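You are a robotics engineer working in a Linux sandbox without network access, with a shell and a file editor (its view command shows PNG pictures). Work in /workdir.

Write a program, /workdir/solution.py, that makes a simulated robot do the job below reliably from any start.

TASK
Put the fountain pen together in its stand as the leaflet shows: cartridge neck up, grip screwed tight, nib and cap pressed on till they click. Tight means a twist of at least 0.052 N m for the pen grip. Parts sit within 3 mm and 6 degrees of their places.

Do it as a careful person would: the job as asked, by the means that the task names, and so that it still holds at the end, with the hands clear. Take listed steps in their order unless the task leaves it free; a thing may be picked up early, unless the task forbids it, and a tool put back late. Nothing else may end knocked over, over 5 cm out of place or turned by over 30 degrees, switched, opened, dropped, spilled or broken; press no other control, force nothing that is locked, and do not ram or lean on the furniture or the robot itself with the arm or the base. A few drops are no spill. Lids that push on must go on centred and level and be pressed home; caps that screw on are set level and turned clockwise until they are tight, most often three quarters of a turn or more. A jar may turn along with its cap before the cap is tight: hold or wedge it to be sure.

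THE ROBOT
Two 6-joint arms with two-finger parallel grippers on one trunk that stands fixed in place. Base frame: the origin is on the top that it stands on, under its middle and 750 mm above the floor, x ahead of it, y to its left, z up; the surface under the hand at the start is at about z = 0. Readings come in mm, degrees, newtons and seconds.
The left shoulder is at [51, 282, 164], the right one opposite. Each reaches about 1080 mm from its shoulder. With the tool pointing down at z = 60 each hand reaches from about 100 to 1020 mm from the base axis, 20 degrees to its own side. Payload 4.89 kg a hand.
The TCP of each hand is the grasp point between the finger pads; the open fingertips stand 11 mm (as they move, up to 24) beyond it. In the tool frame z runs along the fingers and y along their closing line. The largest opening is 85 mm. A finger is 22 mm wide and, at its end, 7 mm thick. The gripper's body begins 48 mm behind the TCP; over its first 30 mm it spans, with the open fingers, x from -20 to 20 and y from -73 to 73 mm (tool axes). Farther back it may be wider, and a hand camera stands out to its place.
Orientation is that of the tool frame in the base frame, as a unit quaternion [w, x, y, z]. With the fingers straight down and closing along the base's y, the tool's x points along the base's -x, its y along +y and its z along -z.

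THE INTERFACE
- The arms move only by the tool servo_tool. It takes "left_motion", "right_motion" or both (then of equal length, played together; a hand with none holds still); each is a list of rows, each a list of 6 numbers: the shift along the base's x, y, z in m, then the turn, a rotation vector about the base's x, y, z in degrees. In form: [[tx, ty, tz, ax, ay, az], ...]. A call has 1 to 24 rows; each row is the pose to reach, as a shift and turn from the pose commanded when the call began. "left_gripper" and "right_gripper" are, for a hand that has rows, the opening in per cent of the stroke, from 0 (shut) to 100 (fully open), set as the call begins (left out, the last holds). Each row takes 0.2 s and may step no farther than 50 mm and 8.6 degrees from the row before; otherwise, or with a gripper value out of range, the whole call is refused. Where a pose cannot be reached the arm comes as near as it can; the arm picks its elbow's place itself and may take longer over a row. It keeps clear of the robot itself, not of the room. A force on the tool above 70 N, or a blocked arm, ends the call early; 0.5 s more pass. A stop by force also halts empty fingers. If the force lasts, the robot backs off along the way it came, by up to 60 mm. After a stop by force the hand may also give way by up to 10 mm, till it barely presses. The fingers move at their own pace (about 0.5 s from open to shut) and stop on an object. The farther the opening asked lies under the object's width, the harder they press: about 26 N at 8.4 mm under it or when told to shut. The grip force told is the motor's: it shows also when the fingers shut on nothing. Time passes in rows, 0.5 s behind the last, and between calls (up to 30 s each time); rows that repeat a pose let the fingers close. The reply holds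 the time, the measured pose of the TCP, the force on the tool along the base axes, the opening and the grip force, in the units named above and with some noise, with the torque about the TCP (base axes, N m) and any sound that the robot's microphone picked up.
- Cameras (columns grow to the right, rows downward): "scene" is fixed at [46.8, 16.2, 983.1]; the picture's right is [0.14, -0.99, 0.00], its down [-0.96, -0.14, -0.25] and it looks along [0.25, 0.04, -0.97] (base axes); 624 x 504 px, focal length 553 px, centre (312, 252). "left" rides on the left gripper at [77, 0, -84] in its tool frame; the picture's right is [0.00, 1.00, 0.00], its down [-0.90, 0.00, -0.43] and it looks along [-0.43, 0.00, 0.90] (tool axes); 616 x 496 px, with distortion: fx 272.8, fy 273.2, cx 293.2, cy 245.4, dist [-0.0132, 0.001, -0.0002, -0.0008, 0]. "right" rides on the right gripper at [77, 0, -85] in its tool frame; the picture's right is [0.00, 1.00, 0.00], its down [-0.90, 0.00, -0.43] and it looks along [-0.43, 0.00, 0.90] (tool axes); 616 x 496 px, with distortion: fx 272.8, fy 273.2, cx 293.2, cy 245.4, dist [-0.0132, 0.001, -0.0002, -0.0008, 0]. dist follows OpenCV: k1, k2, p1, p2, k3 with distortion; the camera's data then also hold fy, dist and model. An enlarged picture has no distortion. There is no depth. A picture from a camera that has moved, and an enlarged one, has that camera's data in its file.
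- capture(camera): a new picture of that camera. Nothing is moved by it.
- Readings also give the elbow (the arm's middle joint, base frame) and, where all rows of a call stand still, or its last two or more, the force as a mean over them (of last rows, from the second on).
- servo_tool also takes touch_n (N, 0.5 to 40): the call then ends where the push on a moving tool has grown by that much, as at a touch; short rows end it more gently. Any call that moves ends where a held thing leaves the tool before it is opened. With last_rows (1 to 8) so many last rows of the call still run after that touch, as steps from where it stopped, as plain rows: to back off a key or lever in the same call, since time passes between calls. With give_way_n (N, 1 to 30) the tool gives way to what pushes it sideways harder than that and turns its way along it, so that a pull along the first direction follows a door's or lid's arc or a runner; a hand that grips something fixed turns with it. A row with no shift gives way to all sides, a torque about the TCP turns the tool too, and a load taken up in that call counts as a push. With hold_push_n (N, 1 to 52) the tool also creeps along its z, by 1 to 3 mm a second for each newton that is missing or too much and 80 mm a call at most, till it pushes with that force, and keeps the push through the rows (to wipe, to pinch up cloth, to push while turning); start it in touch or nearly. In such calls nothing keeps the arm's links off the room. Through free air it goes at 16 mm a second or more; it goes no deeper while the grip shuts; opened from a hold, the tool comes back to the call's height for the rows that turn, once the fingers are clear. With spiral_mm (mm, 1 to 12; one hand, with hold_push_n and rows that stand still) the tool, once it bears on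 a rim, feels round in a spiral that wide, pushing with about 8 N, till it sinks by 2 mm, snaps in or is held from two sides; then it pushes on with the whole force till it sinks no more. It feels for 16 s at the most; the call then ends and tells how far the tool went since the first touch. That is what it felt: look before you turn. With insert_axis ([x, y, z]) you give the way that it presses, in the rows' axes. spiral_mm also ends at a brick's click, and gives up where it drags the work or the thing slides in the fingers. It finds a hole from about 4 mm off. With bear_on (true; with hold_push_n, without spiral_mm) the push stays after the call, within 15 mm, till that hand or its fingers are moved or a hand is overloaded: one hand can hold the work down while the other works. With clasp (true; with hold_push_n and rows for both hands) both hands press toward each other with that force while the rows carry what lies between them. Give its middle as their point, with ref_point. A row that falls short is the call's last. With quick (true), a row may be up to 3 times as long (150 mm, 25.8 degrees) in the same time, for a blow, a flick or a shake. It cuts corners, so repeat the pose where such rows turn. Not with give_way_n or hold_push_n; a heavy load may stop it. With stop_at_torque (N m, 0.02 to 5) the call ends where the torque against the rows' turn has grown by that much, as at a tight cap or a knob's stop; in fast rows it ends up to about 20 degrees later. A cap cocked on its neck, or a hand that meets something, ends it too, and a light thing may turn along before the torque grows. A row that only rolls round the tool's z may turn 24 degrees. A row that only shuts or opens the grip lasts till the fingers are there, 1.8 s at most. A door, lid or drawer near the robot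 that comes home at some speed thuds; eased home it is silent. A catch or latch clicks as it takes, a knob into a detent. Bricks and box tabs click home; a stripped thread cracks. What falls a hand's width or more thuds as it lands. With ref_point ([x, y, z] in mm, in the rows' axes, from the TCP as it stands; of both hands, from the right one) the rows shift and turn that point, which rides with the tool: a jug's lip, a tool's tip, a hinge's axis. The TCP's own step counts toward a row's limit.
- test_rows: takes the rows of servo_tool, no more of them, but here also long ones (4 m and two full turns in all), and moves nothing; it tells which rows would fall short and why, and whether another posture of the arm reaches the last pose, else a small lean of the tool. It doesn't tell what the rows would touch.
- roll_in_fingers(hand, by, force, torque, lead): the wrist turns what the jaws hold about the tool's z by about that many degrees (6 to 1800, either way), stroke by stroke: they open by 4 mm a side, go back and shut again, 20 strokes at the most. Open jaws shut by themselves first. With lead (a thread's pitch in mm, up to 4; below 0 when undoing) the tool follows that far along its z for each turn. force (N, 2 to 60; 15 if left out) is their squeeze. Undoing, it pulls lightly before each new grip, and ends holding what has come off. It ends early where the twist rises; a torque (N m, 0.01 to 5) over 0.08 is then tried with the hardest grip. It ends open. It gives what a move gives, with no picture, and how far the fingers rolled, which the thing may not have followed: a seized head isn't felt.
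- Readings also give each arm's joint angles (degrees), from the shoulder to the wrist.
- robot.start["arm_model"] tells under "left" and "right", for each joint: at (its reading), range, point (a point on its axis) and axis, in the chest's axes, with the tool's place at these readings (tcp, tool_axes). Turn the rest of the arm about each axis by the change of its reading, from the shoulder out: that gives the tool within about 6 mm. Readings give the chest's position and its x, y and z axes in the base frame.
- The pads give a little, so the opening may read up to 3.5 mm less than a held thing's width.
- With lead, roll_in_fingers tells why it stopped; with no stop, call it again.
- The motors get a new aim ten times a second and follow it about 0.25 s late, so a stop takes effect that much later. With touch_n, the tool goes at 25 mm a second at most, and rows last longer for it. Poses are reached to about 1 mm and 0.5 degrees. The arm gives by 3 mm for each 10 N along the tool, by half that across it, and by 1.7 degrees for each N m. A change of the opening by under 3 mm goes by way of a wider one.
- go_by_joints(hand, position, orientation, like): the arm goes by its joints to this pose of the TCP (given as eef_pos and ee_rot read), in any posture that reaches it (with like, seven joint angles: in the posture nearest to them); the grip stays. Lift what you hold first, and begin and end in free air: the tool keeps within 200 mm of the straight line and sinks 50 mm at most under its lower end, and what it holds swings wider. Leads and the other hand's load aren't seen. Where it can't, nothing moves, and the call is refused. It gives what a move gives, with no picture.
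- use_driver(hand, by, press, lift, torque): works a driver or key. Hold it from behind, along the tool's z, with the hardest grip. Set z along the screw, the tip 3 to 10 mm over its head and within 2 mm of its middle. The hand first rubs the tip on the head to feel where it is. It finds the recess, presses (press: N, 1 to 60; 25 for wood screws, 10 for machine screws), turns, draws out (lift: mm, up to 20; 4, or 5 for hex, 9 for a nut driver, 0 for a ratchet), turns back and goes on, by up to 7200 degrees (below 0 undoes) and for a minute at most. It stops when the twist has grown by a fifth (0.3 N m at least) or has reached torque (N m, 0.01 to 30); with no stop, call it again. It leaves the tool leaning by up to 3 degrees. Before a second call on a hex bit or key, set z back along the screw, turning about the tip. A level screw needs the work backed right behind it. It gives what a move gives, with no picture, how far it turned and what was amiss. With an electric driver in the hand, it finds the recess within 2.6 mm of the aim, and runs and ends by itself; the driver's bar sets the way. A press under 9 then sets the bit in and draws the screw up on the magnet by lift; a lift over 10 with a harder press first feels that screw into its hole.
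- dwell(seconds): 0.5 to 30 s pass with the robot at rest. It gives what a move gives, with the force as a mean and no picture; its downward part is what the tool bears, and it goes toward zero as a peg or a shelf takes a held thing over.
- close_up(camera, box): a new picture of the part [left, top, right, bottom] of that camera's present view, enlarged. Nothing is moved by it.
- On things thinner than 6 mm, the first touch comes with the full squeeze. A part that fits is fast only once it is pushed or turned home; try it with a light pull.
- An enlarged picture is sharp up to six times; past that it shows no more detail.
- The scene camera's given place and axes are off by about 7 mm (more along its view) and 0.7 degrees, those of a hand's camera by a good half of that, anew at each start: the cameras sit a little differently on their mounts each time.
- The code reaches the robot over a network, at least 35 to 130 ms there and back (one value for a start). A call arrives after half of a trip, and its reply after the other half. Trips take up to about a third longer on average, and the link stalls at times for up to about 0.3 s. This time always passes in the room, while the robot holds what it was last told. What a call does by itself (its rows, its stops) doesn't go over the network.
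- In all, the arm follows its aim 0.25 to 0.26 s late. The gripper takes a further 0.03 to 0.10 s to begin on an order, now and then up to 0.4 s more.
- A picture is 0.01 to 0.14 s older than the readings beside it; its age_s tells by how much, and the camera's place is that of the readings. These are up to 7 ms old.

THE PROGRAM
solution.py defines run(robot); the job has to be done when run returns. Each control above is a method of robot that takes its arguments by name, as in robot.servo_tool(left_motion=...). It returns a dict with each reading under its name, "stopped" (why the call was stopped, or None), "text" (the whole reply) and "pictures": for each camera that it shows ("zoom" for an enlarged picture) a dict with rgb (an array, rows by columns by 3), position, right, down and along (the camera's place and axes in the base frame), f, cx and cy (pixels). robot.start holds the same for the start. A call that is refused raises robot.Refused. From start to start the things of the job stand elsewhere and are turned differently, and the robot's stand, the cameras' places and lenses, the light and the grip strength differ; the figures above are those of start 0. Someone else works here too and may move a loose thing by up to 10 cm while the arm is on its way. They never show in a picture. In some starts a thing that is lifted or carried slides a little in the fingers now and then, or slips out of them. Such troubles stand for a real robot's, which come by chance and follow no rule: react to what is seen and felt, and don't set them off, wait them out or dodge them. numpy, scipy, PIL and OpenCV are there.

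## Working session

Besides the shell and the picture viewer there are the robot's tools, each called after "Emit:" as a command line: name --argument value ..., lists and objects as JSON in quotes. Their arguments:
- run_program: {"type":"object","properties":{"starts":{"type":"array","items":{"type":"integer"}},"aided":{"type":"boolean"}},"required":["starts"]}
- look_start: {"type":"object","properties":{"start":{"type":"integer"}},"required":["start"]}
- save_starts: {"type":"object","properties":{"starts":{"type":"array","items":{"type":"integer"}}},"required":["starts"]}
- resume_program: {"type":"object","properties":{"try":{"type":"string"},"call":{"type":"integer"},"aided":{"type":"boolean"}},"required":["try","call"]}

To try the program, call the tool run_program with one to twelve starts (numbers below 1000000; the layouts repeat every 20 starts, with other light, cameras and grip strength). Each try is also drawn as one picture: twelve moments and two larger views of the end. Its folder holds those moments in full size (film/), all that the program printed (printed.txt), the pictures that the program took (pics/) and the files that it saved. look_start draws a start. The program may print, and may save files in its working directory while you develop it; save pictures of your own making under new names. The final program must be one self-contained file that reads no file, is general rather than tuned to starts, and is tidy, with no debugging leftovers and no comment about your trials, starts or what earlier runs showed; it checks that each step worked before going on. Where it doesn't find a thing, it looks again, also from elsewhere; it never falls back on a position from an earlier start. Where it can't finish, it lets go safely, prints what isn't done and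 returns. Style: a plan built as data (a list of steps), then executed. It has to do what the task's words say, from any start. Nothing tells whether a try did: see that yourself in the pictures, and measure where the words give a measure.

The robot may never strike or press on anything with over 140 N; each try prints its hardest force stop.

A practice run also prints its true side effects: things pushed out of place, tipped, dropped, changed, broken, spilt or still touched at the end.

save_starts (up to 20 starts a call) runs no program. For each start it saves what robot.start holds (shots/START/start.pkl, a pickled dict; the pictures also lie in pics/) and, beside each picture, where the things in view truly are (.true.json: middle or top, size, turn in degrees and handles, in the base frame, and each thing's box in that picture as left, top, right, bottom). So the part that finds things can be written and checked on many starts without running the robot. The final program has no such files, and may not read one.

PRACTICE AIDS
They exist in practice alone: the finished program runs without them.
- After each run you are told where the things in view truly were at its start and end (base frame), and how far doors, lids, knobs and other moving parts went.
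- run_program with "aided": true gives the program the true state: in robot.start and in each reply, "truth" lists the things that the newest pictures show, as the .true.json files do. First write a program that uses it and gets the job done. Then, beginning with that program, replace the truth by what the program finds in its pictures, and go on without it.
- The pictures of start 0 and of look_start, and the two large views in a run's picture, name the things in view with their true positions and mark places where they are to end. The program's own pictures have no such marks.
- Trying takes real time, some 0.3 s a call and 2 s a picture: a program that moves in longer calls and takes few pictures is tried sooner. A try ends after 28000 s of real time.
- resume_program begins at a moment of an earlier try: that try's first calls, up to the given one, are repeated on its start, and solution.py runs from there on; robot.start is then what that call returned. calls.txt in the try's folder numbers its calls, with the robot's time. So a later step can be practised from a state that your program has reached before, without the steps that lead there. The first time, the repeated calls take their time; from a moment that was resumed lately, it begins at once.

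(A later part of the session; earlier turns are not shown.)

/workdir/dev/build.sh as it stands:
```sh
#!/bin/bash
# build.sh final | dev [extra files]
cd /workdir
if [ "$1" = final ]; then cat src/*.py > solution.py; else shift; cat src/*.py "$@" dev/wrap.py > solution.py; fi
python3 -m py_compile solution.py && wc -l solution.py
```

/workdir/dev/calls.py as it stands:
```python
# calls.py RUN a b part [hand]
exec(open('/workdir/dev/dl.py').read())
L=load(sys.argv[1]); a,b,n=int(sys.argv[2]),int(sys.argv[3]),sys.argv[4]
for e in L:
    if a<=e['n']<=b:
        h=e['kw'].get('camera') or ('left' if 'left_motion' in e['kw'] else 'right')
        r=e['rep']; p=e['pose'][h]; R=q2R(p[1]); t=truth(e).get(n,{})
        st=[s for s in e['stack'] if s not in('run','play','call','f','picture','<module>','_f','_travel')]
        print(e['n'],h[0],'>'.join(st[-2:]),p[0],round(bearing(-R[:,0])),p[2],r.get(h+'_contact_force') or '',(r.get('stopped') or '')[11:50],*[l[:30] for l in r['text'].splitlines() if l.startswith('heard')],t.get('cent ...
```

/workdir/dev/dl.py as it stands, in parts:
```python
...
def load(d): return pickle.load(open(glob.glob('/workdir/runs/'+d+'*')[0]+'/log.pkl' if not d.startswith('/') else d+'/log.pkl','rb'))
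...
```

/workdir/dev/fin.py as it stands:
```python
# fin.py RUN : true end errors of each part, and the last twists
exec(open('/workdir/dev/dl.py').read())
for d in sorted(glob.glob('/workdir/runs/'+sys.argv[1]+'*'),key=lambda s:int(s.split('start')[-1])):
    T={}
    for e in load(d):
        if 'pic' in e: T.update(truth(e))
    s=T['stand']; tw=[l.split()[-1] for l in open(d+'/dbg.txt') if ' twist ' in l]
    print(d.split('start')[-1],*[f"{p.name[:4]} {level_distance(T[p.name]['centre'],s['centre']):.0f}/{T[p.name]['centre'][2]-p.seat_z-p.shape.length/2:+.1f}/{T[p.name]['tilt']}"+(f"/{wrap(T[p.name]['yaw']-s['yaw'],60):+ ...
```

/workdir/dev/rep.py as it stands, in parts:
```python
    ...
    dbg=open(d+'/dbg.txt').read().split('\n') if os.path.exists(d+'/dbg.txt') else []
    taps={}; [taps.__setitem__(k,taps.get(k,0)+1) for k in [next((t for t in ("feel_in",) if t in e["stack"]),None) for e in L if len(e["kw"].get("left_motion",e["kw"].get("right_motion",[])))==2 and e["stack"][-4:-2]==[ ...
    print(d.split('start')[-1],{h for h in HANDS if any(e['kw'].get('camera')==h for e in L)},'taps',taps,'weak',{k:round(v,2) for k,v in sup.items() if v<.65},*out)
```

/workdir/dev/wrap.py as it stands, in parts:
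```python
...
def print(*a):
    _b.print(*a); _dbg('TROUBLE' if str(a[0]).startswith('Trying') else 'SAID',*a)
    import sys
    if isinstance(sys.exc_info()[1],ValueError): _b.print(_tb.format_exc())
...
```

```bash
cd /workdir; for s in 77 79 81; do echo == $s; grep "see_hold\|SLID\|TROUBLE" runs/036_start$s/dbg.txt | grep -A2 SLID | grep -v False; done; echo == 80; sed -n '/SLID nib/,$p' runs/036_start80/dbg.txt | head -60; python3 dev/fin.py 036
```

```text
== 77
#40 t80 SLID barrel
#49 t94 see_hold barrel True None [1.2, -0.3, 58.3] [-0.04, 0.0, -1.0]
--
#71 t124 SLID cartridge
#96 t163 see_hold grip True None [0.4, 0.2, 42.2] [-0.0, -0.0, -1.0]
#97 t168 SLID grip
#106 t179 see_hold grip True None [1.6, -0.3, 41.3] [-0.03, 0.0, -1.0]
--
#227 t399 SLID nib
#258 t438 see_hold cap True None [-0.4, 0.1, 60.5] [-0.0, 0.0, -1.0]
#259 t443 SLID cap
#268 t459 see_hold cap True None [-0.1, 0.0, 60.4] [-0.0, -0.0, -1.0]
== 79
#42 t86 SLID barrel
#51 t100 see_hold barrel True None [-0.1, 0.1, 58.5] [-0.01, -0.0, -1.0]
--
#72 t131 SLID cartridge
#97 t171 see_hold grip True None [0.6, 0.2, 41.3] [-0.0, -0.01, -1.0]
#98 t175 SLID grip
#107 t186 see_hold grip True None [1.8, 0.1, 40.6] [-0.02, -0.0, -1.0]
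--
#238 t415 SLID nib
#268 t455 see_hold cap True None [-1.6, 0.2, 60.0] [0.02, -0.0, -1.0]
#269 t460 SLID cap
#278 t471 see_hold cap True None [-0.7, 0.0, 60.4] [0.0, -0.0, -1.0]
== 81
#43 t82 SLID barrel
#52 t96 see_hold barrel True None [0.5, 0.0, 58.1] [-0.03, -0.0, -1.0]
--
#74 t126 SLID cartridge
#101 t169 see_hold grip True None [0.6, 0.7, 42.6] [-0.01, -0.01, -1.0]
#102 t174 SLID grip
#111 t185 see_hold grip True None [0.2, 0.9, 42.7] [-0.01, -0.02, -1.0]
--
#222 t373 SLID nib
#251 t411 see_hold cap True None [-0.2, -0.1, 60.5] [0.01, 0.01, -1.0]
#252 t415 SLID cap
#261 t431 see_hold cap True None [-0.6, -0.1, 61.2] [0.0, 0.0, -1.0]
== 80
#395 t869 SLID nib
#409 t883 height_in_pen nib 0.4
#411 t888 fit_standing cap [260.8, -81.8, 20.0] [-0.0, -0.0, 1.0] 0.89
#415 t894 fit_standing cap [260.9, -81.8, 20.0] [-0.0, -0.0, 1.0] 0.93
#418 t898 see_hold cap False None [0.5, 0.4, 60.2] [-0.0, 0.0, -1.0]
#423 t907 fit_standing grip [244.3, 182.5, 63.7] [0.0, 0.0, 1.0] 0.84
#424 t907 see_hold cap True None [0.8, -0.2, 60.2] [0.0, 0.0, -1.0]
#425 t912 SLID cap
#434 t928 see_hold cap True None [0.4, 0.0, 60.5] [-0.0, 0.0, -1.0]
#436 t928 see_hold cap False None [0.3, -0.1, 60.5] [-0.0, 0.0, -1.0]
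#438 t936 see_hold cap False None [0.4, -0.0, 60.5] [-0.0, 0.0, -1.0]
#440 t939 see_hold cap False None [0.5, -0.0, 60.5] [-0.0, 0.0, -1.0]
#447 t948 height_in_pen cap 0.7
#448 t953 SAID The pen is put together.
77 barr 1/+0.0/0/+0 cart 0/+0.0/0 grip 1/+0.5/0 nib 0/+0.0/0/+0 cap 1/+0.5/0/-1 ['0.08', '0.1', '0.133']
79 barr 0/+0.0/0/+0 cart 1/+0.0/0 grip 0/+0.5/0 nib 0/+0.0/0/+0 cap 1/+0.5/0/+0 ['0.08', '0.1', '0.143']
80 barr 1/+0.0/0/+0 cart 1/+0.0/0 grip 1/+0.5/0 nib 1/+0.0/0/+10 cap 0/+0.5/0/+0 ['0.094', '0.103', '0.117']
81 barr 1/+0.0/0/+0 cart 0/+0.0/0 grip 1/+0.5/0 nib 0/+0.0/0/+3 cap 1/+0.5/0/+0 ['0.08', '0.084', '0.073']
```

```bash
cd /workdir; sed -n '/height_in_pen grip/,/SLID nib/p' runs/036_start80/dbg.txt | cut -c1-150
```

```text
#204 t337 height_in_pen grip -0.3
#207 t347 fit_standing nib [257.4, -172.1, 8.0] [0.0, 0.01, 1.0] 0.86
#211 t353 fit_standing nib [257.8, -171.6, 8.0] [0.0, -0.01, 1.0] 0.88
#216 t358 see_hold nib False None [-0.4, 0.2, 38.1] [-0.0, -0.01, -1.0]
#219 t367 TROUBLE Trying to set the nib into the grip: the nib has slipped out of the fingers.
#229 t385 fit_standing nib [254.2, -170.9, 8.0] [0.0, -0.03, 1.0] 0.21
#232 t388 height_in_pen nib None
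#241 t414 fit_standing nib [219.8, 103.7, 0.0] [-0.0, -0.0, 1.0] 0.37
#241 t414 fit_lying nib [235.9, 111.5, 4.6] [-0.8, -0.6, -0.01] 0.7
#241 t414 fit_lying nib [228.4, 113.4, 34.5] [-0.82, -0.57, 0.0] 0.36
#241 t414 fit_lying nib [231.9, 112.8, 19.4] [-0.67, -0.65, -0.37] 0.6
#241 t414 fit_lying nib [234.5, 110.8, 4.9] [-0.78, -0.5, 0.37] 0.57
#246 t446 look_at_ends nib [235.8, 111.7, 4.7] [-0.8, -0.61, -0.01] 0.8
#246 t446 choose_grasp nib right 9.1 [-0.71, -0.0, -0.71]
#266 t522 fit_standing nib [154.9, 1.5, 0.0] [0.0, 0.0, 1.0] 0.77
#270 t530 fit_standing nib [155.0, 1.6, -0.0] [0.0, 0.0, 1.0] 0.73
#274 t536 see_hold nib False None [0.1, -0.3, 38.2] [0.01, 0.01, -1.0]
#277 t543 TROUBLE Trying to set the nib into the grip: the nib has slipped out of the fingers.
#287 t561 fit_standing nib [254.3, -170.4, 8.1] [0.0, -0.05, 1.0] 0.19
#290 t565 height_in_pen nib None
#299 t591 fit_standing nib [238.1, 177.1, 30.0] [0.01, -0.02, 1.0] 0.38
#299 t591 fit_lying nib [265.0, 211.2, 4.5] [-0.74, -0.68, 0.0] 0.1
#299 t591 fit_lying nib [271.1, 188.0, 34.6] [-0.94, -0.35, -0.0] 0.34
#299 t591 fit_lying nib [262.0, 211.5, 20.5] [-0.65, -0.66, -0.37] 0.0
#299 t591 fit_lying nib [271.8, 186.7, 4.4] [-0.89, -0.26, 0.37] 0.46
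#301 t614 fit_standing nib [224.2, 94.2, 0.0] [-0.0, 0.0, 1.0] 0.3
#301 t614 fit_lying nib [222.0, 94.4, 4.5] [1.0, 0.03, 0.0] 0.7
#306 t634 look_at_ends nib [222.2, 94.5, 4.5] [1.0, 0.03, -0.0] 0.76
#306 t634 choose_grasp nib right 9.1 [-0.71, -0.0, -0.71]
#316 t674 TROUBLE Trying to set the nib into the grip: the nib has slipped out of the fingers.
#326 t693 fit_standing nib [254.0, -171.2, 8.0] [0.0, -0.04, 1.0] 0.24
#329 t696 height_in_pen nib None
#338 t722 fit_standing nib [137.5, 23.0, 0.0] [-0.0, -0.0, 1.0] 0.32
#338 t722 fit_lying nib [144.9, 38.5, 4.7] [-0.2, -0.98, -0.01] 0.63
#343 t740 look_at_ends nib [144.9, 38.3, 4.8] [-0.21, -0.98, -0.02] 0.79
#343 t740 choose_grasp nib left 9.1 [-0.5, 0.0, -0.87]
#381 t842 fit_standing nib [154.7, 1.2, 0.0] [0.0, -0.0, 1.0] 0.83
#385 t849 fit_standing nib [154.5, 0.9, -0.0] [0.0, -0.0, 1.0] 0.82
#388 t855 see_hold nib False None [-0.2, -0.5, 37.6] [-0.0, 0.03, -1.0]
#393 t864 fit_standing grip [244.6, 182.1, 63.7] [0.0, 0.0, 1.0] 0.88
#394 t864 see_hold nib True None [0.1, -0.0, 39.8] [-0.0, 0.03, -1.0]
#395 t869 SLID nib
```

```bash
cd /workdir; python3 dev/calls.py 036_start80 213 220 nib; python3 dev/calls.py 036_start80 272 278 nib; python3 dev/calls.py 036_start80 308 317 nib; python3 - <<'E'
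exec(open('/workdir/dev/dl.py').read())
L=load('036_start80')
for e in L:
    if e['n'] in (215,217,218,219,276,277,316): print(e['n'],len(e['kw'].get('right_motion',[])),e['rep']['text'][:600].replace('\n',' | '),'\n')
E
```

```text
213 r settle>shift [258.1, -172.5, 45.0] 2 24.5 [0.3, 0.1, 0.1]  [258.0, -172.0, 28.0] 0 -92.0
214 r settle>shift [257.9, -172.5, 46.1] 2 24.5 [-0.1, 0.2, 1.1]  [258.0, -172.0, 28.0] 0 -92.0
215 r take>close_on [257.4, -172.2, 46.1] 2 9.0 [0.1, -0.9, 0.6]  [258.0, -172.0, 28.0] 0 -92.0
216 r see_hold>look [257.4, -172.2, 46.1] 2 9.0   [258.0, -172.0, 28.0] 0 -92.0
217 r rise>follow [257.4, -171.8, 75.9] 2 9.0 [-0.6, -0.1, -0.6]  [258.0, -172.0, 58.0] 0 -92.0
218 r rise>follow [258.1, -172.6, 154.1] 2 9.0 [0.0, 0.0, 0.8]  [259.0, -173.0, 136.0] 0 -92.0
219 r travel>follow [245.2, 181.7, 172.8] 56 0.0 [0.4, -0.3, 0.2] row 16 (right hand): the held thing lef heard: thud [220.0, 100.0, 4.0] 91 -53.0
220 r let_go>set_opening [245.2, 181.6, 172.8] 56 16.3 [1.0, -0.7, -0.2]  [220.0, 100.0, 4.0] 91 -53.0
272 r settle>shift [154.8, 1.7, 36.9] 148 25.3 [0.4, -0.5, 0.4]  [155.0, 1.0, 20.0] 0 61.0
273 r take>close_on [155.1, 2.3, 38.2] 148 9.0 [0.3, -0.2, 1.4]  [155.0, 2.0, 20.0] 2 62.0
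274 r see_hold>look [155.1, 2.3, 38.2] 148 9.0   [155.0, 2.0, 20.0] 2 62.0
275 r rise>follow [154.5, 1.7, 67.2] 148 9.0 [-0.8, -0.8, -0.2]  [155.0, 2.0, 49.0] 2 62.0
276 r rise>follow [154.7, 2.3, 153.9] 148 9.0 [0.4, 0.5, 0.8]  [155.0, 2.0, 136.0] 2 62.0
277 r travel>follow [230.3, 151.1, 170.0] 67 0.3 [0.4, -0.2, 0.3] row 13 (right hand): the held thing lef heard: thud [242.0, 95.0, 4.0] 91 94.0
278 r let_go>set_opening [230.3, 151.3, 170.6] 68 15.9 [1.0, 0.1, 0.2]  [242.0, 95.0, 4.0] 91 94.0
308 r take_makeshift>follow [250.2, 95.6, 49.6] 2 17.9 [-0.2, 0.4, -0.1]  [242.0, 95.0, 4.0] 91 94.0
309 r settle>shift [250.3, 95.7, 47.9] 2 17.9 [-0.8, 0.2, -0.3]  [242.0, 95.0, 4.0] 91 94.0
310 r reach_down>shift [251.1, 94.7, 28.1] 2 17.9 [1.0, 0.4, 0.2]  [242.0, 95.0, 4.0] 91 94.0
311 r settle>shift [250.4, 95.1, 25.6] 2 17.9 [-0.1, -0.4, 0.3]  [242.0, 95.0, 4.0] 91 94.0
312 r take_makeshift>close_on [250.5, 95.1, 25.6] 2 8.8 [-0.4, 0.3, 0.1]  [242.0, 95.0, 4.0] 91 94.0
313 r take_makeshift>set_opening [250.5, 95.1, 25.6] 2 8.8 [0.0, 1.0, 0.1]  [242.0, 95.0, 4.0] 91 94.0
314 r rise>follow [249.8, 94.9, 54.8] 2 8.8 [0.8, -0.3, -0.5]  [242.0, 95.0, 34.0] 91 94.0
315 r rise>follow [251.6, 95.3, 142.1] 2 8.8 [-0.1, 0.9, 0.0]  [243.0, 95.0, 121.0] 91 94.0
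316 r travel>follow [152.7, 20.9, 143.2] -87 4.3 [-0.1, 0.3, -0.2] row 18 (right hand): the held thing lef heard: thud [141.0, 19.0, 4.0] 91 169.0
317 r let_go>set_opening [152.7, 20.9, 143.2] -87 20.6 [0.1, 0.3, 1.6]  [141.0, 19.0, 4.0] 91 169.0
215 5 time_s: 358.2 | left_eef_pos: [-72.5, 919.4, 430.2] | left_ee_rot: [-0.002, 0.867, -0.498, 0.002] | left_contact_force: [0.0, -1.2, -0.1] | left_mean force: [-0.09, 0.02, 0.03] | left_wrist_torque: [-0.01, 0.03, -0.01] | left_gripper_width: 85.0 | left_finger_force: 0.0 | left_joint angles: [-120.0, 2.2, 0.0, 75.5, 77.6, 89.7, 0.2] | left_elbow: [58.4, 437.6, 591.6] | right_eef_pos: [257.4, -172.2, 46.1] | right_ee_rot: [0.002, -0.018, 1.0, 0.0] | right_contact_force: [0.1, -0.9, 0.6] | right_mean force: [0.11, 0.06, 0.24] | right_wrist_torque: [-0.01, 0.0, -0.01] | right_gripper_width: 9.0 | right_finger_force: 26.5 | right_j 

217 5 time_s: 361.0 | left_eef_pos: [-72.4, 919.4, 430.2] | left_ee_rot: [-0.002, 0.867, -0.498, 0.002] | left_contact_force: [0.8, -0.2, 0.8] | left_wrist_torque: [-0.02, 0.04, 0.02] | left_gripper_width: 85.0 | left_finger_force: 0.0 | left_joint angles: [-120.0, 2.2, 0.0, 75.5, 77.6, 89.7, 0.2] | left_elbow: [58.4, 437.6, 591.6] | right_eef_pos: [257.4, -171.8, 75.9] | right_ee_rot: [0.002, -0.018, 1.0, 0.0] | right_contact_force: [-0.6, -0.1, -0.6] | right_wrist_torque: [0.01, -0.02, 0.02] | right_gripper_width: 9.0 | right_finger_force: 26.5 | right_joint angles: [26.6, -14.9, 0.0, 145.9, 131.2, 90.1, 24.5] | right_elbow: [-4 

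218 5 time_s: 362.6 | left_eef_pos: [-72.5, 919.4, 430.2] | left_ee_rot: [-0.002, 0.867, -0.498, 0.002] | left_contact_force: [-0.7, 0.5, -0.6] | left_wrist_torque: [-0.04, 0.0, -0.02] | left_gripper_width: 85.0 | left_finger_force: 0.0 | left_joint angles: [-120.0, 2.2, 0.0, 75.5, 77.6, 89.7, 0.2] | left_elbow: [58.4, 437.6, 591.6] | right_eef_pos: [258.1, -172.6, 154.1] | right_ee_rot: [0.002, -0.018, 1.0, 0.0] | right_contact_force: [0.0, 0.0, 0.8] | right_wrist_torque: [0.01, 0.03, -0.01] | right_gripper_width: 9.0 | right_finger_force: 27.0 | right_joint angles: [26.4, -24.0, 0.0, 137.5, 113.7, 90.1, 24.3] | right_elbow: [-94 

219 16 time_s: 366.9 | left_eef_pos: [-72.5, 919.4, 430.2] | left_ee_rot: [-0.002, 0.867, -0.498, 0.002] | left_contact_force: [0.8, -0.9, -0.4] | left_wrist_torque: [0.0, 0.01, 0.02] | left_gripper_width: 85.0 | left_finger_force: 0.1 | left_joint angles: [-120.0, 2.2, 0.0, 75.5, 77.6, 89.7, 0.2] | left_elbow: [58.4, 437.6, 591.6] | right_eef_pos: [245.2, 181.7, 172.8] | right_ee_rot: [0.003, -0.468, 0.884, 0.0] | right_contact_force: [0.4, -0.3, 0.2] | right_wrist_torque: [0.03, -0.03, 0.01] | right_gripper_width: 0.0 | right_finger_force: 21.9 | right_joint angles: [60.7, 20.8, 0.0, 91.2, 112.2, 90.3, 4.9] | right_elbow: [129.7, 

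276 5 time_s: 540.0 | left_eef_pos: [-72.5, 919.3, 430.3] | left_ee_rot: [-0.002, 0.867, -0.498, 0.002] | left_contact_force: [0.6, -0.6, -0.2] | left_wrist_torque: [0.03, 0.03, -0.04] | left_gripper_width: 85.0 | left_finger_force: 0.1 | left_joint angles: [-120.0, 2.2, 0.0, 75.5, 77.6, 89.7, 0.2] | left_elbow: [58.4, 437.6, 591.6] | right_eef_pos: [154.7, 2.3, 153.9] | right_ee_rot: [-0.002, 0.962, -0.272, 0.003] | right_contact_force: [0.4, 0.5, 0.8] | right_wrist_torque: [0.0, -0.02, 0.0] | right_gripper_width: 9.0 | right_finger_force: 26.4 | right_joint angles: [59.5, -4.1, 0.0, 123.5, 119.6, 90.3, -88.9] | right_elbow: [39. 

277 14 time_s: 543.2 | left_eef_pos: [-72.5, 919.4, 430.2] | left_ee_rot: [-0.002, 0.867, -0.498, 0.002] | left_contact_force: [-0.9, -0.1, -0.6] | left_wrist_torque: [0.01, 0.05, -0.05] | left_gripper_width: 85.0 | left_finger_force: 0.0 | left_joint angles: [-120.0, 2.2, 0.0, 75.5, 77.6, 89.7, 0.2] | left_elbow: [58.6, 439.9, 589.7] | right_eef_pos: [230.3, 151.1, 170.0] | right_ee_rot: [-0.004, -0.554, 0.832, 0.005] | right_contact_force: [0.4, -0.2, 0.3] | right_wrist_torque: [-0.02, -0.02, 0.03] | right_gripper_width: 0.3 | right_finger_force: 21.4 | right_joint angles: [60.1, 16.7, 0.0, 97.2, 113.8, 89.3, -7.1] | right_elbow: 

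316 18 time_s: 674.4 | left_eef_pos: [-72.5, 919.4, 430.2] | left_ee_rot: [-0.002, 0.867, -0.498, 0.002] | left_contact_force: [0.6, 0.1, 1.2] | left_wrist_torque: [0.0, -0.01, 0.02] | left_gripper_width: 85.0 | left_finger_force: 0.1 | left_joint angles: [-120.0, 2.2, 0.0, 75.5, 77.6, 89.7, 0.2] | left_elbow: [56.5, 436.5, 588.0] | right_eef_pos: [152.7, 20.9, 143.2] | right_ee_rot: [0.274, 0.639, 0.666, -0.269] | right_contact_force: [-0.1, 0.3, -0.2] | right_wrist_torque: [0.05, 0.0, 0.02] | right_gripper_width: 4.3 | right_finger_force: 0.0 | right_joint angles: [69.4, 24.6, 0.0, 90.8, 72.4, 105.7, 163.3] | right_elbow: [118.8, 
```

```bash
cd /workdir; rm -rf dev/src_w7; cp -r src dev/src_w7; dev/build.sh final; grep -n -i "truth\|debug\|dbg\|trial\b\|start [0-9]\|open(\|pickle\|todo\|earlier\|practice" solution.py; awk 'length>120' solution.py; python3 -m pyflakes solution.py 2>&1 | head; grep -n "#" solution.py | grep -v "^[0-9]*:# ----" | cut -c1-170
```

```text
1875 solution.py
487:        def misses(trial):
488:            origin, axes = placement(trial[:count])
490:                np.sum((v.project(origin + p @ axes.T, trial[count:] if calibrate else None) - at) * n, 1)
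497:            values = least_squares(lambda trial: np.r_[weights * misses(trial), 2 * (trial - prior) / spread],
python3.13: No module named pyflakes
35:FAILURES = (Trouble, ValueError)    # the latter comes from a fit that has no solution
83:SHOULDER_SWEEP, SHOULDER_UNDERSIDE = 218.0, 95.0  # the room that the shoulder takes as the arm swings
85:HIGH = 430.0                                 # the TCP's height where it is over everything on the table
86:PARKING = ((0, 330), (30, 330), (60, 330), (90, 430), (120, 500))  # swing and reach on the way aside
87:TIP = 23.5                                   # how far nearly shut fingertips stand beyond the TCP
88:CAMERA_PLACE = np.array([77.0, 0.0, -84.0])  # in the tool frame, as drawn
298:    offset: np.ndarray = field(default_factory=lambda: np.zeros(3))  # of its given place from the TCP readings
339:    profile: tuple          # (height, radius) from foot to top; for a hexagon, half the width over flats
340:    rims: tuple = ()        # (height, radius) of edges that run round it
341:    bores: tuple = ()       # (height, radius) of round openings
342:    flanks: tuple = ()      # height ranges whose outline stands out
343:    lines: tuple = ()       # straight edges, as pairs of points
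398:    support: float          # the share of the contour that lies on edges in the pictures
403:EDGE = 0.012                # the least step in log colour per pixel that counts as an edge
404:SURE = 0.55                 # the support from which a fit counts as the thing itself
405:BATCH = 1000                # how many poses are tried at once
586:    radius: float       # of the room it takes
587:    width: float        # between the pads
588:    hold: float         # the TCP's height over its foot when it is held
589:    slot: float         # its place along the rack
590:    rack_z: float       # its foot's height in the rack,
591:    entry_z: float      # where it enters the stand or pen,
592:    seat_z: float       # and in the finished pen
717:    columns = rough + np.outer([-1, 0, 1], LEAFLET_COLUMN * heading(rough[2]))     # the print repeats
834:        self.gripped = 0.0  # the opening when the fingers shut on the held part
835:        self.misses = []    # poses that it has fallen short of
964:        self.loose = {}     # parts on the table
965:        self.in_pen = {}    # parts that have been put in, with their turn against the stand and height over their seat
966:        self.stale = True   # whether something has been missed where it was
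967:        self.lost_near = None   # where a part went missing
1061:ROOM = 2.0          # the least gap that the hand keeps from things
1062:SPREAD = 16.0       # how much wider than a part the fingers open,
1063:TIGHT_SPREAD = 9.0  # and where there is little room
1157:SURVEYS = (((300, 170, 380, -25), (300, 140, 330, 25.5), (300, -140, 330, 25.5)),   # x, y, z and lean of the tool
1429:        if part is NIB and abs(values[5]) < 11:     # the fingers hide too much of it to show a small turn
1436:TIGHT = 0.052       # N m; the least twist that counts as tight
1437:SET_OVER = {BARREL: 0.5, CARTRIDGE: 0.0, GRIP: 3.0, NIB: 3.0, CAP: 3.0}    # how far over its seat a part is set
1443:        self.setbacks = Counter()   # how often an arm has failed to take a part
1445:    # ---- taking a part and letting it go
1623:        if hold.axes[2, 2] > -0.3:      # it is laid down, where there is room to take it aslant
1647:    # ---- the steps
1686:            if left() >= 2 and tap % 9 == 2:    # it may be in already, having slid in the fingers
1770:        arm.roll(-7, 2)     # the barrel goes back to the middle of its play in the stand
1802:    # ---- when a step has not worked
1852:PATIENCE = 8        # how many troubles one part may give before the job is left unfinished
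```

Emit:
run_program --starts '[100,101,102,103,104,105,106,107,108,109,110,111]'

```text
start 100: the program ran to its end; ended at 444 s after 281 calls; force stops 0; side effects: none; picture: runs/037_start100/film.png
truly, at the start (base frame, mm): pen stand middle [245.0, 182.0, 15.0], turned -38.0 degrees; pen barrel middle [264.0, 8.0, 38.0], turned -92.0 degrees; ink cartridge middle [260.0, -127.0, 41.0], turned -92.0 degrees; pen grip middle [337.0, 194.0, 19.0], turned -5.0 degrees; pen nib middle [258.0, -172.0, 28.0], turned -92.0 degrees; pen cap middle [260.0, -82.0, 51.0], turned -92.0 degrees; fountain pen leaflet middle [500.0, 205.0, 133.0], turned -81.0 degrees
truly, at the end (base frame, mm): pen stand middle [245.0, 182.0, 15.0], turned -39.0 degrees; pen barrel middle [245.0, 182.0, 38.0], turned -99.0 degrees; pen grip middle [245.0, 182.0, 83.0], turned -1.0 degrees; pen cap middle [244.0, 182.0, 106.0], turned -39.0 degrees
The pen is put together.

start 101: the program ran to its end; ended at 473 s after 313 calls; force stops 0; side effects: none; picture: runs/037_start101/film.png
truly, at the start (base frame, mm): pen stand middle [126.0, 138.0, 15.0], turned 87.0 degrees; pen barrel middle [123.0, 8.0, 38.0], turned -88.0 degrees; ink cartridge middle [128.0, -127.0, 41.0], turned -88.0 degrees; pen grip middle [223.0, 24.0, 19.0], turned -51.0 degrees; pen cap middle [126.0, -82.0, 51.0], turned -88.0 degrees; fountain pen leaflet middle [387.0, 226.0, 133.0], turned -99.0 degrees
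truly, at the end (base frame, mm): pen stand middle [126.0, 138.0, 15.0], turned 86.0 degrees; pen barrel middle [126.0, 137.0, 38.0], turned 146.0 degrees; pen grip middle [126.0, 137.0, 83.0], turned -10.0 degrees; pen cap middle [125.0, 137.0, 106.0], turned -34.0 degrees
The pen is put together.

start 102: the program ran to its end; ended at 495 s after 303 calls; force stops 0; side effects: none; picture: runs/037_start102/film.png
truly, at the start (base frame, mm): pen stand middle [125.0, 234.0, 15.0], turned 98.0 degrees; pen barrel middle [125.0, 110.0, 38.0], turned -90.0 degrees; ink cartridge middle [125.0, -25.0, 41.0], turned -90.0 degrees; pen grip middle [176.0, 86.0, 19.0], turned 36.0 degrees; pen nib middle [125.0, -70.0, 28.0], turned -90.0 degrees; pen cap middle [124.0, 20.0, 51.0], turned -90.0 degrees; fountain pen leaflet middle [382.0, 314.0, 133.0], turned -82.0 degrees; pen parts rack middle [125.0, 20.0, 17.0], turned -90.0 degrees
truly, at the end (base frame, mm): pen stand middle [125.0, 235.0, 15.0], turned 97.0 degrees; pen barrel middle [125.0, 235.0, 38.0], turned -83.0 degrees; pen grip middle [125.0, 235.0, 83.0], turned 103.0 degrees; pen cap middle [125.0, 234.0, 106.0], turned -23.0 degrees
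The pen is put together.

start 103: the program ran to its end; ended at 439 s after 271 calls; force stops 0; side effects: none; picture: runs/037_start103/film.png
truly, at the start (base frame, mm): pen stand middle [333.0, 172.0, 15.0], turned 126.0 degrees; pen barrel middle [262.0, 1.0, 38.0], turned -85.0 degrees; ink cartridge middle [274.0, -133.0, 41.0], turned -85.0 degrees; pen grip middle [226.0, -85.0, 19.0], turned 126.0 degrees; pen nib middle [278.0, -178.0, 28.0], turned -85.0 degrees; pen cap middle [269.0, -89.0, 51.0], turned -85.0 degrees; fountain pen leaflet middle [550.0, 252.0, 133.0], turned -88.0 degrees
truly, at the end (base frame, mm): pen stand middle [333.0, 171.0, 15.0], turned 125.0 degrees; pen barrel middle [332.0, 171.0, 38.0], turned -115.0 degrees; pen grip middle [332.0, 171.0, 83.0], turned 144.0 degrees; pen cap middle [331.0, 171.0, 106.0], turned -55.0 degrees
The pen is put together.

start 104: the program ran to its end; ended at 492 s after 299 calls; force stops 0; side effects: none; picture: runs/037_start104/film.png
truly, at the start (base frame, mm): pen stand middle [275.0, 204.0, 15.0], turned -28.0 degrees; pen barrel middle [240.0, -45.0, 38.0], turned -101.0 degrees; ink cartridge middle [214.0, -178.0, 41.0], turned -101.0 degrees; pen grip middle [167.0, 135.0, 19.0], turned 16.0 degrees; pen nib middle [205.0, -222.0, 28.0], turned -101.0 degrees; pen cap middle [221.0, -134.0, 51.0], turned -101.0 degrees; fountain pen leaflet middle [509.0, 163.0, 133.0], turned -91.0 degrees; pen parts rack middle [222.0, -134.0, 17.0], turned -101.0 degrees
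truly, at the end (base frame, mm): pen stand middle [276.0, 204.0, 15.0], turned -29.0 degrees; pen barrel middle [276.0, 204.0, 38.0], turned -88.0 degrees; pen grip middle [276.0, 204.0, 83.0], turned 20.0 degrees; pen cap middle [275.0, 204.0, 106.0], turned -89.0 degrees; fountain pen leaflet middle [509.0, 163.0, 133.0], turned -91.0 degrees
The pen is put together.

start 105: the program ran to its end; ended at 513 s after 288 calls; force stops 0; side effects: none; picture: runs/037_start105/film.png
truly, at the start (base frame, mm): pen stand middle [197.0, 262.0, 15.0], turned 165.0 degrees; pen barrel middle [241.0, -6.0, 38.0], turned -116.0 degrees; ink cartridge middle [182.0, -127.0, 41.0], turned -116.0 degrees; pen grip middle [168.0, -238.0, 19.0], turned 167.0 degrees; pen nib middle [162.0, -167.0, 28.0], turned -116.0 degrees; pen cap middle [201.0, -86.0, 51.0], turned -116.0 degrees; fountain pen leaflet middle [441.0, 223.0, 133.0], turned -96.0 degrees; pen parts rack middle [202.0, -86.0, 17.0], turned -116.0 degrees
truly, at the end (base frame, mm): pen stand middle [198.0, 262.0, 15.0], turned 164.0 degrees; pen barrel middle [198.0, 263.0, 38.0], turned -76.0 degrees; pen grip middle [198.0, 263.0, 83.0], turned 75.0 degrees; pen cap middle [197.0, 262.0, 106.0], turned -15.0 degrees
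The pen is put together.

start 106: the program ran to its end; ended at 485 s after 282 calls; force stops 0; side effects: none; picture: runs/037_start106/film.png
truly, at the start (base frame, mm): pen stand middle [89.0, 203.0, 15.0], turned 26.0 degrees; pen barrel middle [131.0, 10.0, 38.0], turned -86.0 degrees; ink cartridge middle [140.0, -125.0, 41.0], turned -86.0 degrees; pen grip middle [214.0, -69.0, 19.0], turned 67.0 degrees; pen nib middle [143.0, -170.0, 28.0], turned -86.0 degrees; pen cap middle [136.0, -80.0, 51.0], turned -86.0 degrees; fountain pen leaflet middle [366.0, 268.0, 133.0], turned -91.0 degrees; pen parts rack middle [137.0, -80.0, 17.0], turned -86.0 degrees
truly, at the end (base frame, mm): pen stand middle [90.0, 204.0, 15.0], turned 25.0 degrees; pen barrel middle [90.0, 204.0, 38.0], turned 145.0 degrees; pen grip middle [90.0, 204.0, 83.0], turned 93.0 degrees; pen cap middle [90.0, 203.0, 106.0], turned -35.0 degrees
The pen is put together.

start 107: the program ran to its end; ended at 536 s after 328 calls; force stops 0; side effects: none; picture: runs/037_start107/film.png
truly, at the start (base frame, mm): pen stand middle [163.0, 172.0, 15.0], turned -6.0 degrees; pen barrel middle [183.0, 13.0, 38.0], turned -94.0 degrees; pen cap middle [176.0, -76.0, 51.0], turned -94.0 degrees; fountain pen leaflet middle [422.0, 247.0, 133.0], turned -99.0 degrees; pen parts rack middle [176.0, -76.0, 17.0], turned -94.0 degrees
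truly, at the end (base frame, mm): pen stand middle [163.0, 172.0, 15.0], turned -7.0 degrees; pen barrel middle [163.0, 172.0, 38.0], turned -67.0 degrees; pen grip middle [163.0, 172.0, 83.0], turned -36.0 degrees; pen cap middle [163.0, 172.0, 106.0], turned -127.0 degrees; fountain pen leaflet middle [422.0, 247.0, 133.0], turned -99.0 degrees
The pen is put together.

start 108: the program ran to its end; ended at 502 s after 313 calls; force stops 0; side effects: none; picture: runs/037_start108/film.png
truly, at the start (base frame, mm): pen stand middle [76.0, 219.0, 15.0], turned -81.0 degrees; pen barrel middle [131.0, 114.0, 38.0], turned -90.0 degrees; pen cap middle [130.0, 24.0, 51.0], turned -90.0 degrees; fountain pen leaflet middle [377.0, 320.0, 133.0], turned -96.0 degrees
truly, at the end (base frame, mm): pen stand middle [77.0, 220.0, 15.0], turned -82.0 degrees; pen barrel middle [77.0, 219.0, 38.0], turned -82.0 degrees; pen grip middle [77.0, 219.0, 83.0], turned 134.0 degrees; pen cap middle [76.0, 218.0, 106.0], turned -22.0 degrees
Trying to set the cap over the nib: the cap has slipped out of the fingers.
The pen is put together.

start 109: the program ran to its end; ended at 495 s after 295 calls; force stops 0; side effects: none; picture: runs/037_start109/film.png
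truly, at the start (base frame, mm): pen stand middle [49.0, 192.0, 15.0], turned 87.0 degrees; pen barrel middle [191.0, -1.0, 38.0], turned -99.0 degrees; ink cartridge middle [169.0, -134.0, 41.0], turned -99.0 degrees; pen grip middle [255.0, -151.0, 19.0], turned -27.0 degrees; pen cap middle [175.0, -90.0, 51.0], turned -99.0 degrees; fountain pen leaflet middle [397.0, 263.0, 133.0], turned -88.0 degrees
truly, at the end (base frame, mm): pen stand middle [49.0, 192.0, 15.0], turned 86.0 degrees; pen barrel middle [49.0, 192.0, 38.0], turned -94.0 degrees; pen grip middle [49.0, 192.0, 83.0], turned 14.0 degrees; pen cap middle [49.0, 191.0, 106.0], turned -34.0 degrees
The pen is put together.

start 110: the program ran to its end; ended at 464 s after 279 calls; force stops 0; side effects: none; picture: runs/037_start110/film.png
truly, at the start (base frame, mm): pen stand middle [176.0, 194.0, 15.0], turned -153.0 degrees; pen barrel middle [237.0, -49.0, 38.0], turned -87.0 degrees; ink cartridge middle [245.0, -184.0, 41.0], turned -87.0 degrees; pen grip middle [315.0, -95.0, 19.0], turned 41.0 degrees; pen nib middle [247.0, -228.0, 28.0], turned -87.0 degrees; pen cap middle [241.0, -139.0, 51.0], turned -87.0 degrees; fountain pen leaflet middle [464.0, 227.0, 133.0], turned -84.0 degrees; pen parts rack middle [242.0, -139.0, 17.0], turned -87.0 degrees
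truly, at the end (base frame, mm): pen stand middle [176.0, 195.0, 15.0], turned -154.0 degrees; pen barrel middle [176.0, 195.0, 38.0], turned -94.0 degrees; pen grip middle [176.0, 195.0, 83.0], turned 78.0 degrees; pen cap middle [176.0, 194.0, 106.0], turned -34.0 degrees
The pen is put together.

start 111: the program ran to its end; ended at 562 s after 333 calls; force stops 0; side effects: none; picture: runs/037_start111/film.png
truly, at the start (base frame, mm): pen stand middle [108.0, 105.0, 15.0], turned 102.0 degrees; pen barrel middle [168.0, -92.0, 38.0], turned -87.0 degrees; ink cartridge middle [174.0, -227.0, 41.0], turned -87.0 degrees; pen grip middle [256.0, -298.0, 19.0], turned -48.0 degrees; pen nib middle [177.0, -272.0, 28.0], turned -87.0 degrees; pen cap middle [171.0, -182.0, 51.0], turned -87.0 degrees; fountain pen leaflet middle [459.0, 105.0, 133.0], turned -88.0 degrees; pen parts rack middle [172.0, -182.0, 17.0], turned -87.0 degrees
truly, at the end (base frame, mm): pen stand middle [109.0, 104.0, 15.0], turned 101.0 degrees; pen barrel middle [109.0, 104.0, 38.0], turned -79.0 degrees; ink cartridge middle [109.0, 104.0, 45.0], turned -74.0 degrees; pen grip middle [109.0, 104.0, 83.0], turned -50.0 degrees; pen nib middle [109.0, 104.0, 109.0], turned -140.0 degrees; pen cap middle [108.0, 105.0, 106.0], turned -139.0 degrees; fountain pen leaflet middle [459.0, 105.0, 133.0], turned -88.0 degrees
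The pen is put together.
```

View /workdir/runs/037_start108/film.png

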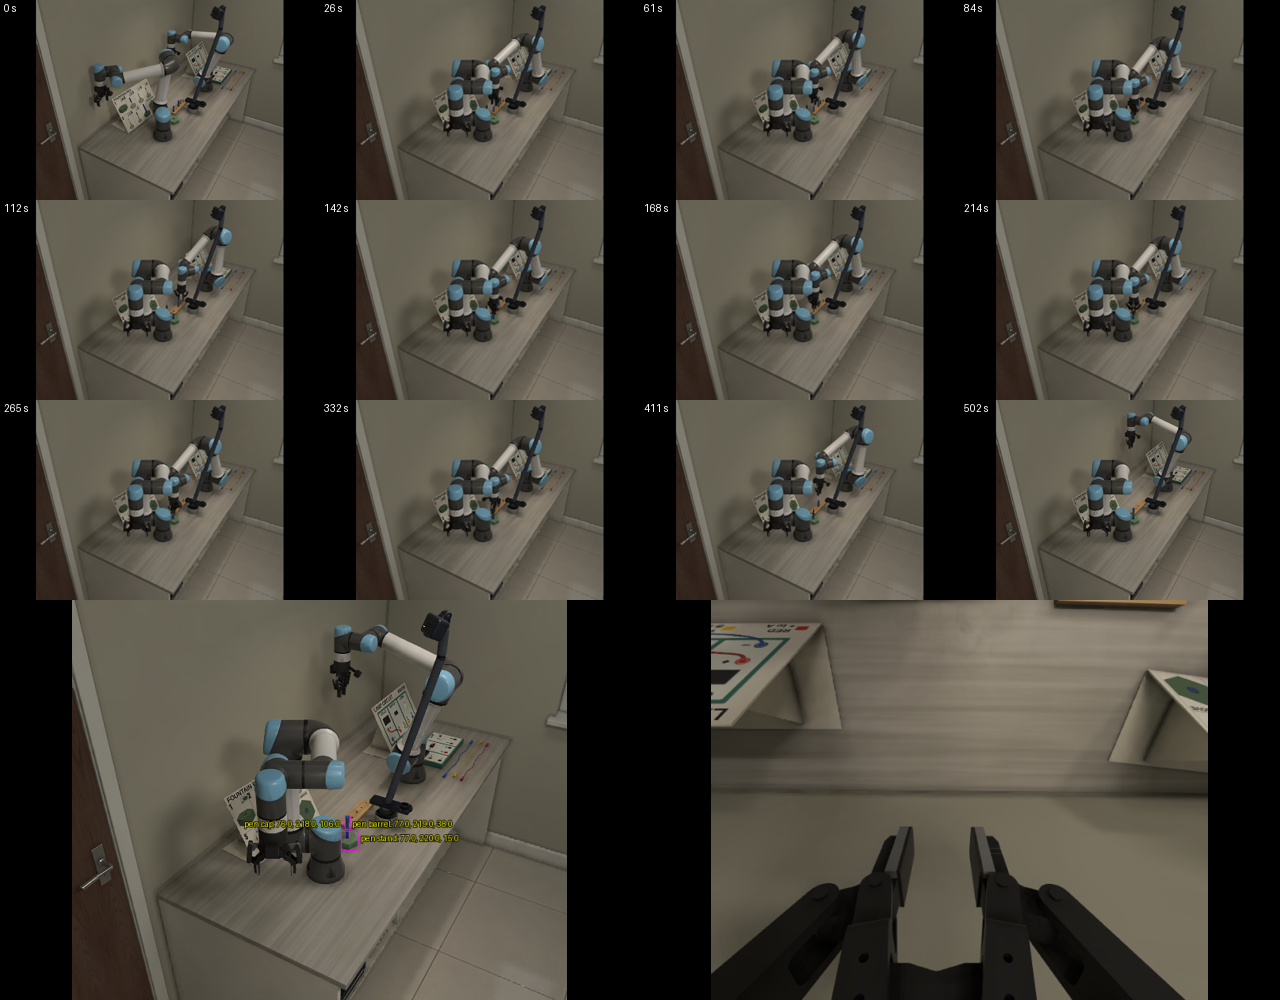

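```bash
cd /workdir; ls runs/037_start108 runs/037_start108/film; tail -5 runs/037_start108/calls.txt | cut -c1-300; ls runs/037_start108/pics | tail -8
```

```text
runs/037_start108:
calls.txt
film
film.png
pics
printed.txt
solution.py

runs/037_start108/film:
00_0s.png
01_26s.png
02_61s.png
03_84s.png
04_112s.png
05_142s.png
06_168s.png
07_214s.png
08_265s.png
09_332s.png
10_411s.png
11_502s.png
309 494.5 s servo_tool
310 495.5 s servo_tool
311 495.6 s close_up
312 496.0 s close_up
313 502.2 s servo_tool
345_zoom.json
345_zoom.png
347_zoom.json
347_zoom.png
353_zoom.json
353_zoom.png
354_zoom.json
354_zoom.png
```

```bash
cd /workdir; cat > dev/last.py <<'E'
import sys,glob,cv2,numpy as np
ims=[]
for d in sorted(glob.glob(f'/workdir/runs/{sys.argv[1]}_*')):
    f=sorted(glob.glob(d+'/pics/*_zoom.png'),key=lambda p:int(p.split('/')[-1].split('_')[0]))[-int(sys.argv[2]) if len(sys.argv)>2 else -1]
    im=cv2.imread(f); im=(255*(im/255.)**.7).astype(np.uint8); im=cv2.resize(im,(370,298))
    cv2.putText(im,d.split('start')[1],(5,20),0,0.6,(0,255,255),2); ims.append(im)
while len(ims)%4: ims.append(ims[0]*0)
cv2.imwrite('/workdir/pics/a.png',np.vstack([np.hstack(ims[i:i+4]) for i in range(0,len(ims),4)]))
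E
python3 dev/last.py 037
```

```text
(no output)
```

View /workdir/pics/a.png

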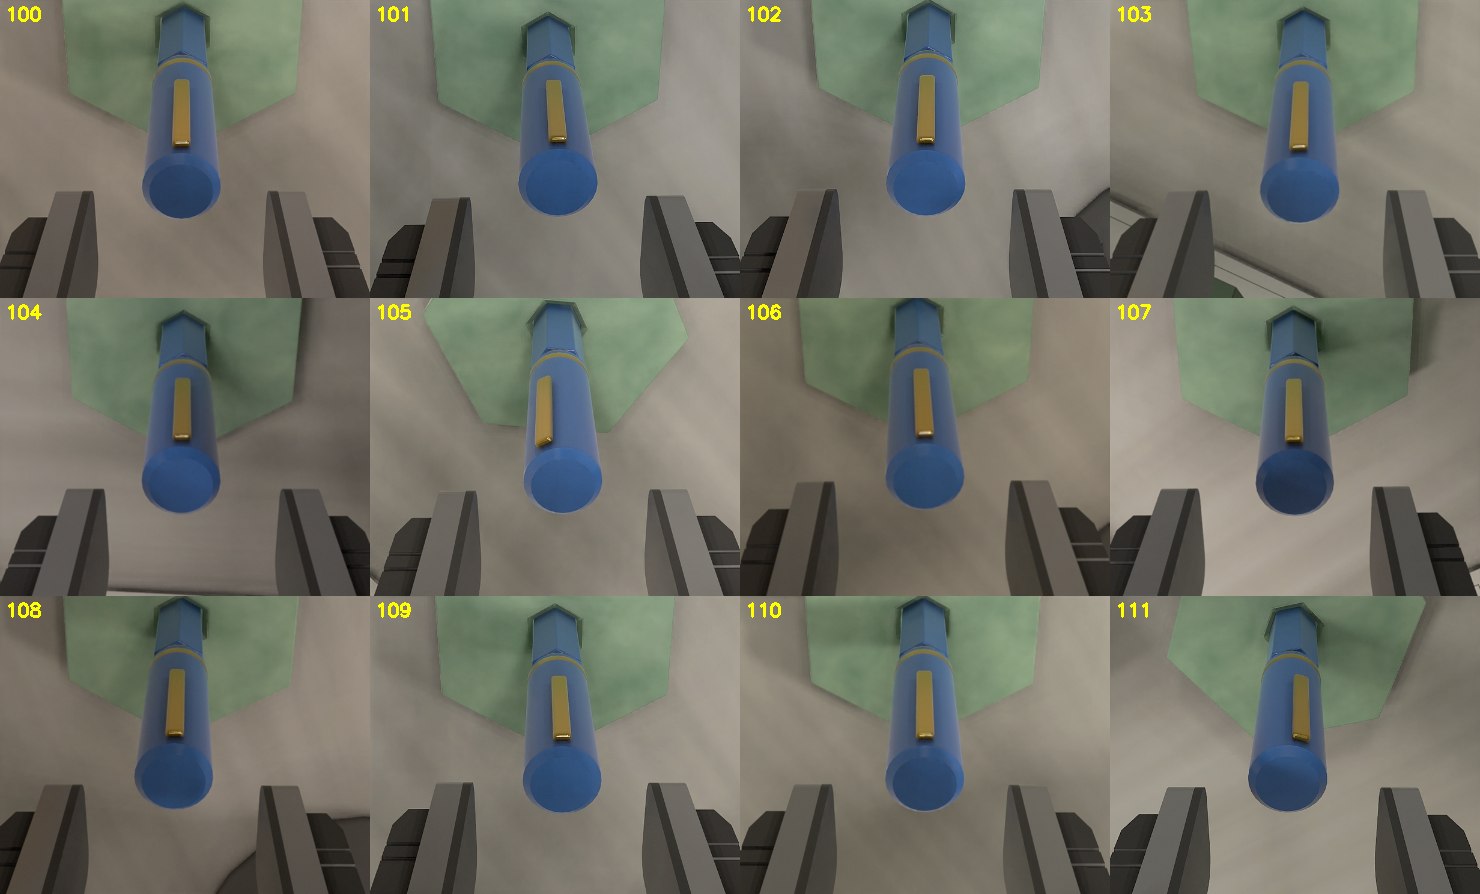

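```bash
cd /workdir; cat > dev/inner.py <<'E'
# the pictures in which the program checked the cartridge and the nib (last of each visit to the stand)
import sys,glob,cv2,json,numpy as np,re
rows=[]
for d in sorted(glob.glob(f'/workdir/runs/{sys.argv[1]}_*')):
    calls=[l.split()[-1] for l in open(d+'/calls.txt') if l.split() and l.split()[0].isdigit()]
    fs=sorted(glob.glob(d+'/pics/*_zoom.png'),key=lambda p:int(p.split('/')[-1].split('_')[0]))
    idx=[i for i,c in enumerate(calls) if c=='close_up']
    assert len(idx)==len(fs),(d,len(idx),len(fs))
    # a check is exactly two pictures in a row
    pairs=[k+1 for k in range(len(idx)-1) if idx[k+1]==idx[k]+1 and (k==0 or idx[k-1]!=idx[k]-1) and (k+2>=len(idx) or idx[k+2]!=idx[k]+2)]
    ims=[]
    for k in pairs[-5:]:
        im=cv2.imread(fs[k]); im=(255*(im/255.)**.7).astype(np.uint8); h,w=im.shape[:2]
        ims.append(cv2.resize(im[:,w//2-130:w//2+130],(130,248)))
    im=np.hstack(ims[:4]); cv2.putText(im,d.split('start')[1],(5,20),0,0.6,(0,255,255),2); rows.append(im)
while len(rows)%3: rows.append(rows[0]*0)
cv2.imwrite('/workdir/pics/b.png',np.vstack([np.hstack(rows[i:i+3]) for i in range(0,len(rows),3)]))
E
python3 dev/inner.py 037
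```

```text
(no output)
```

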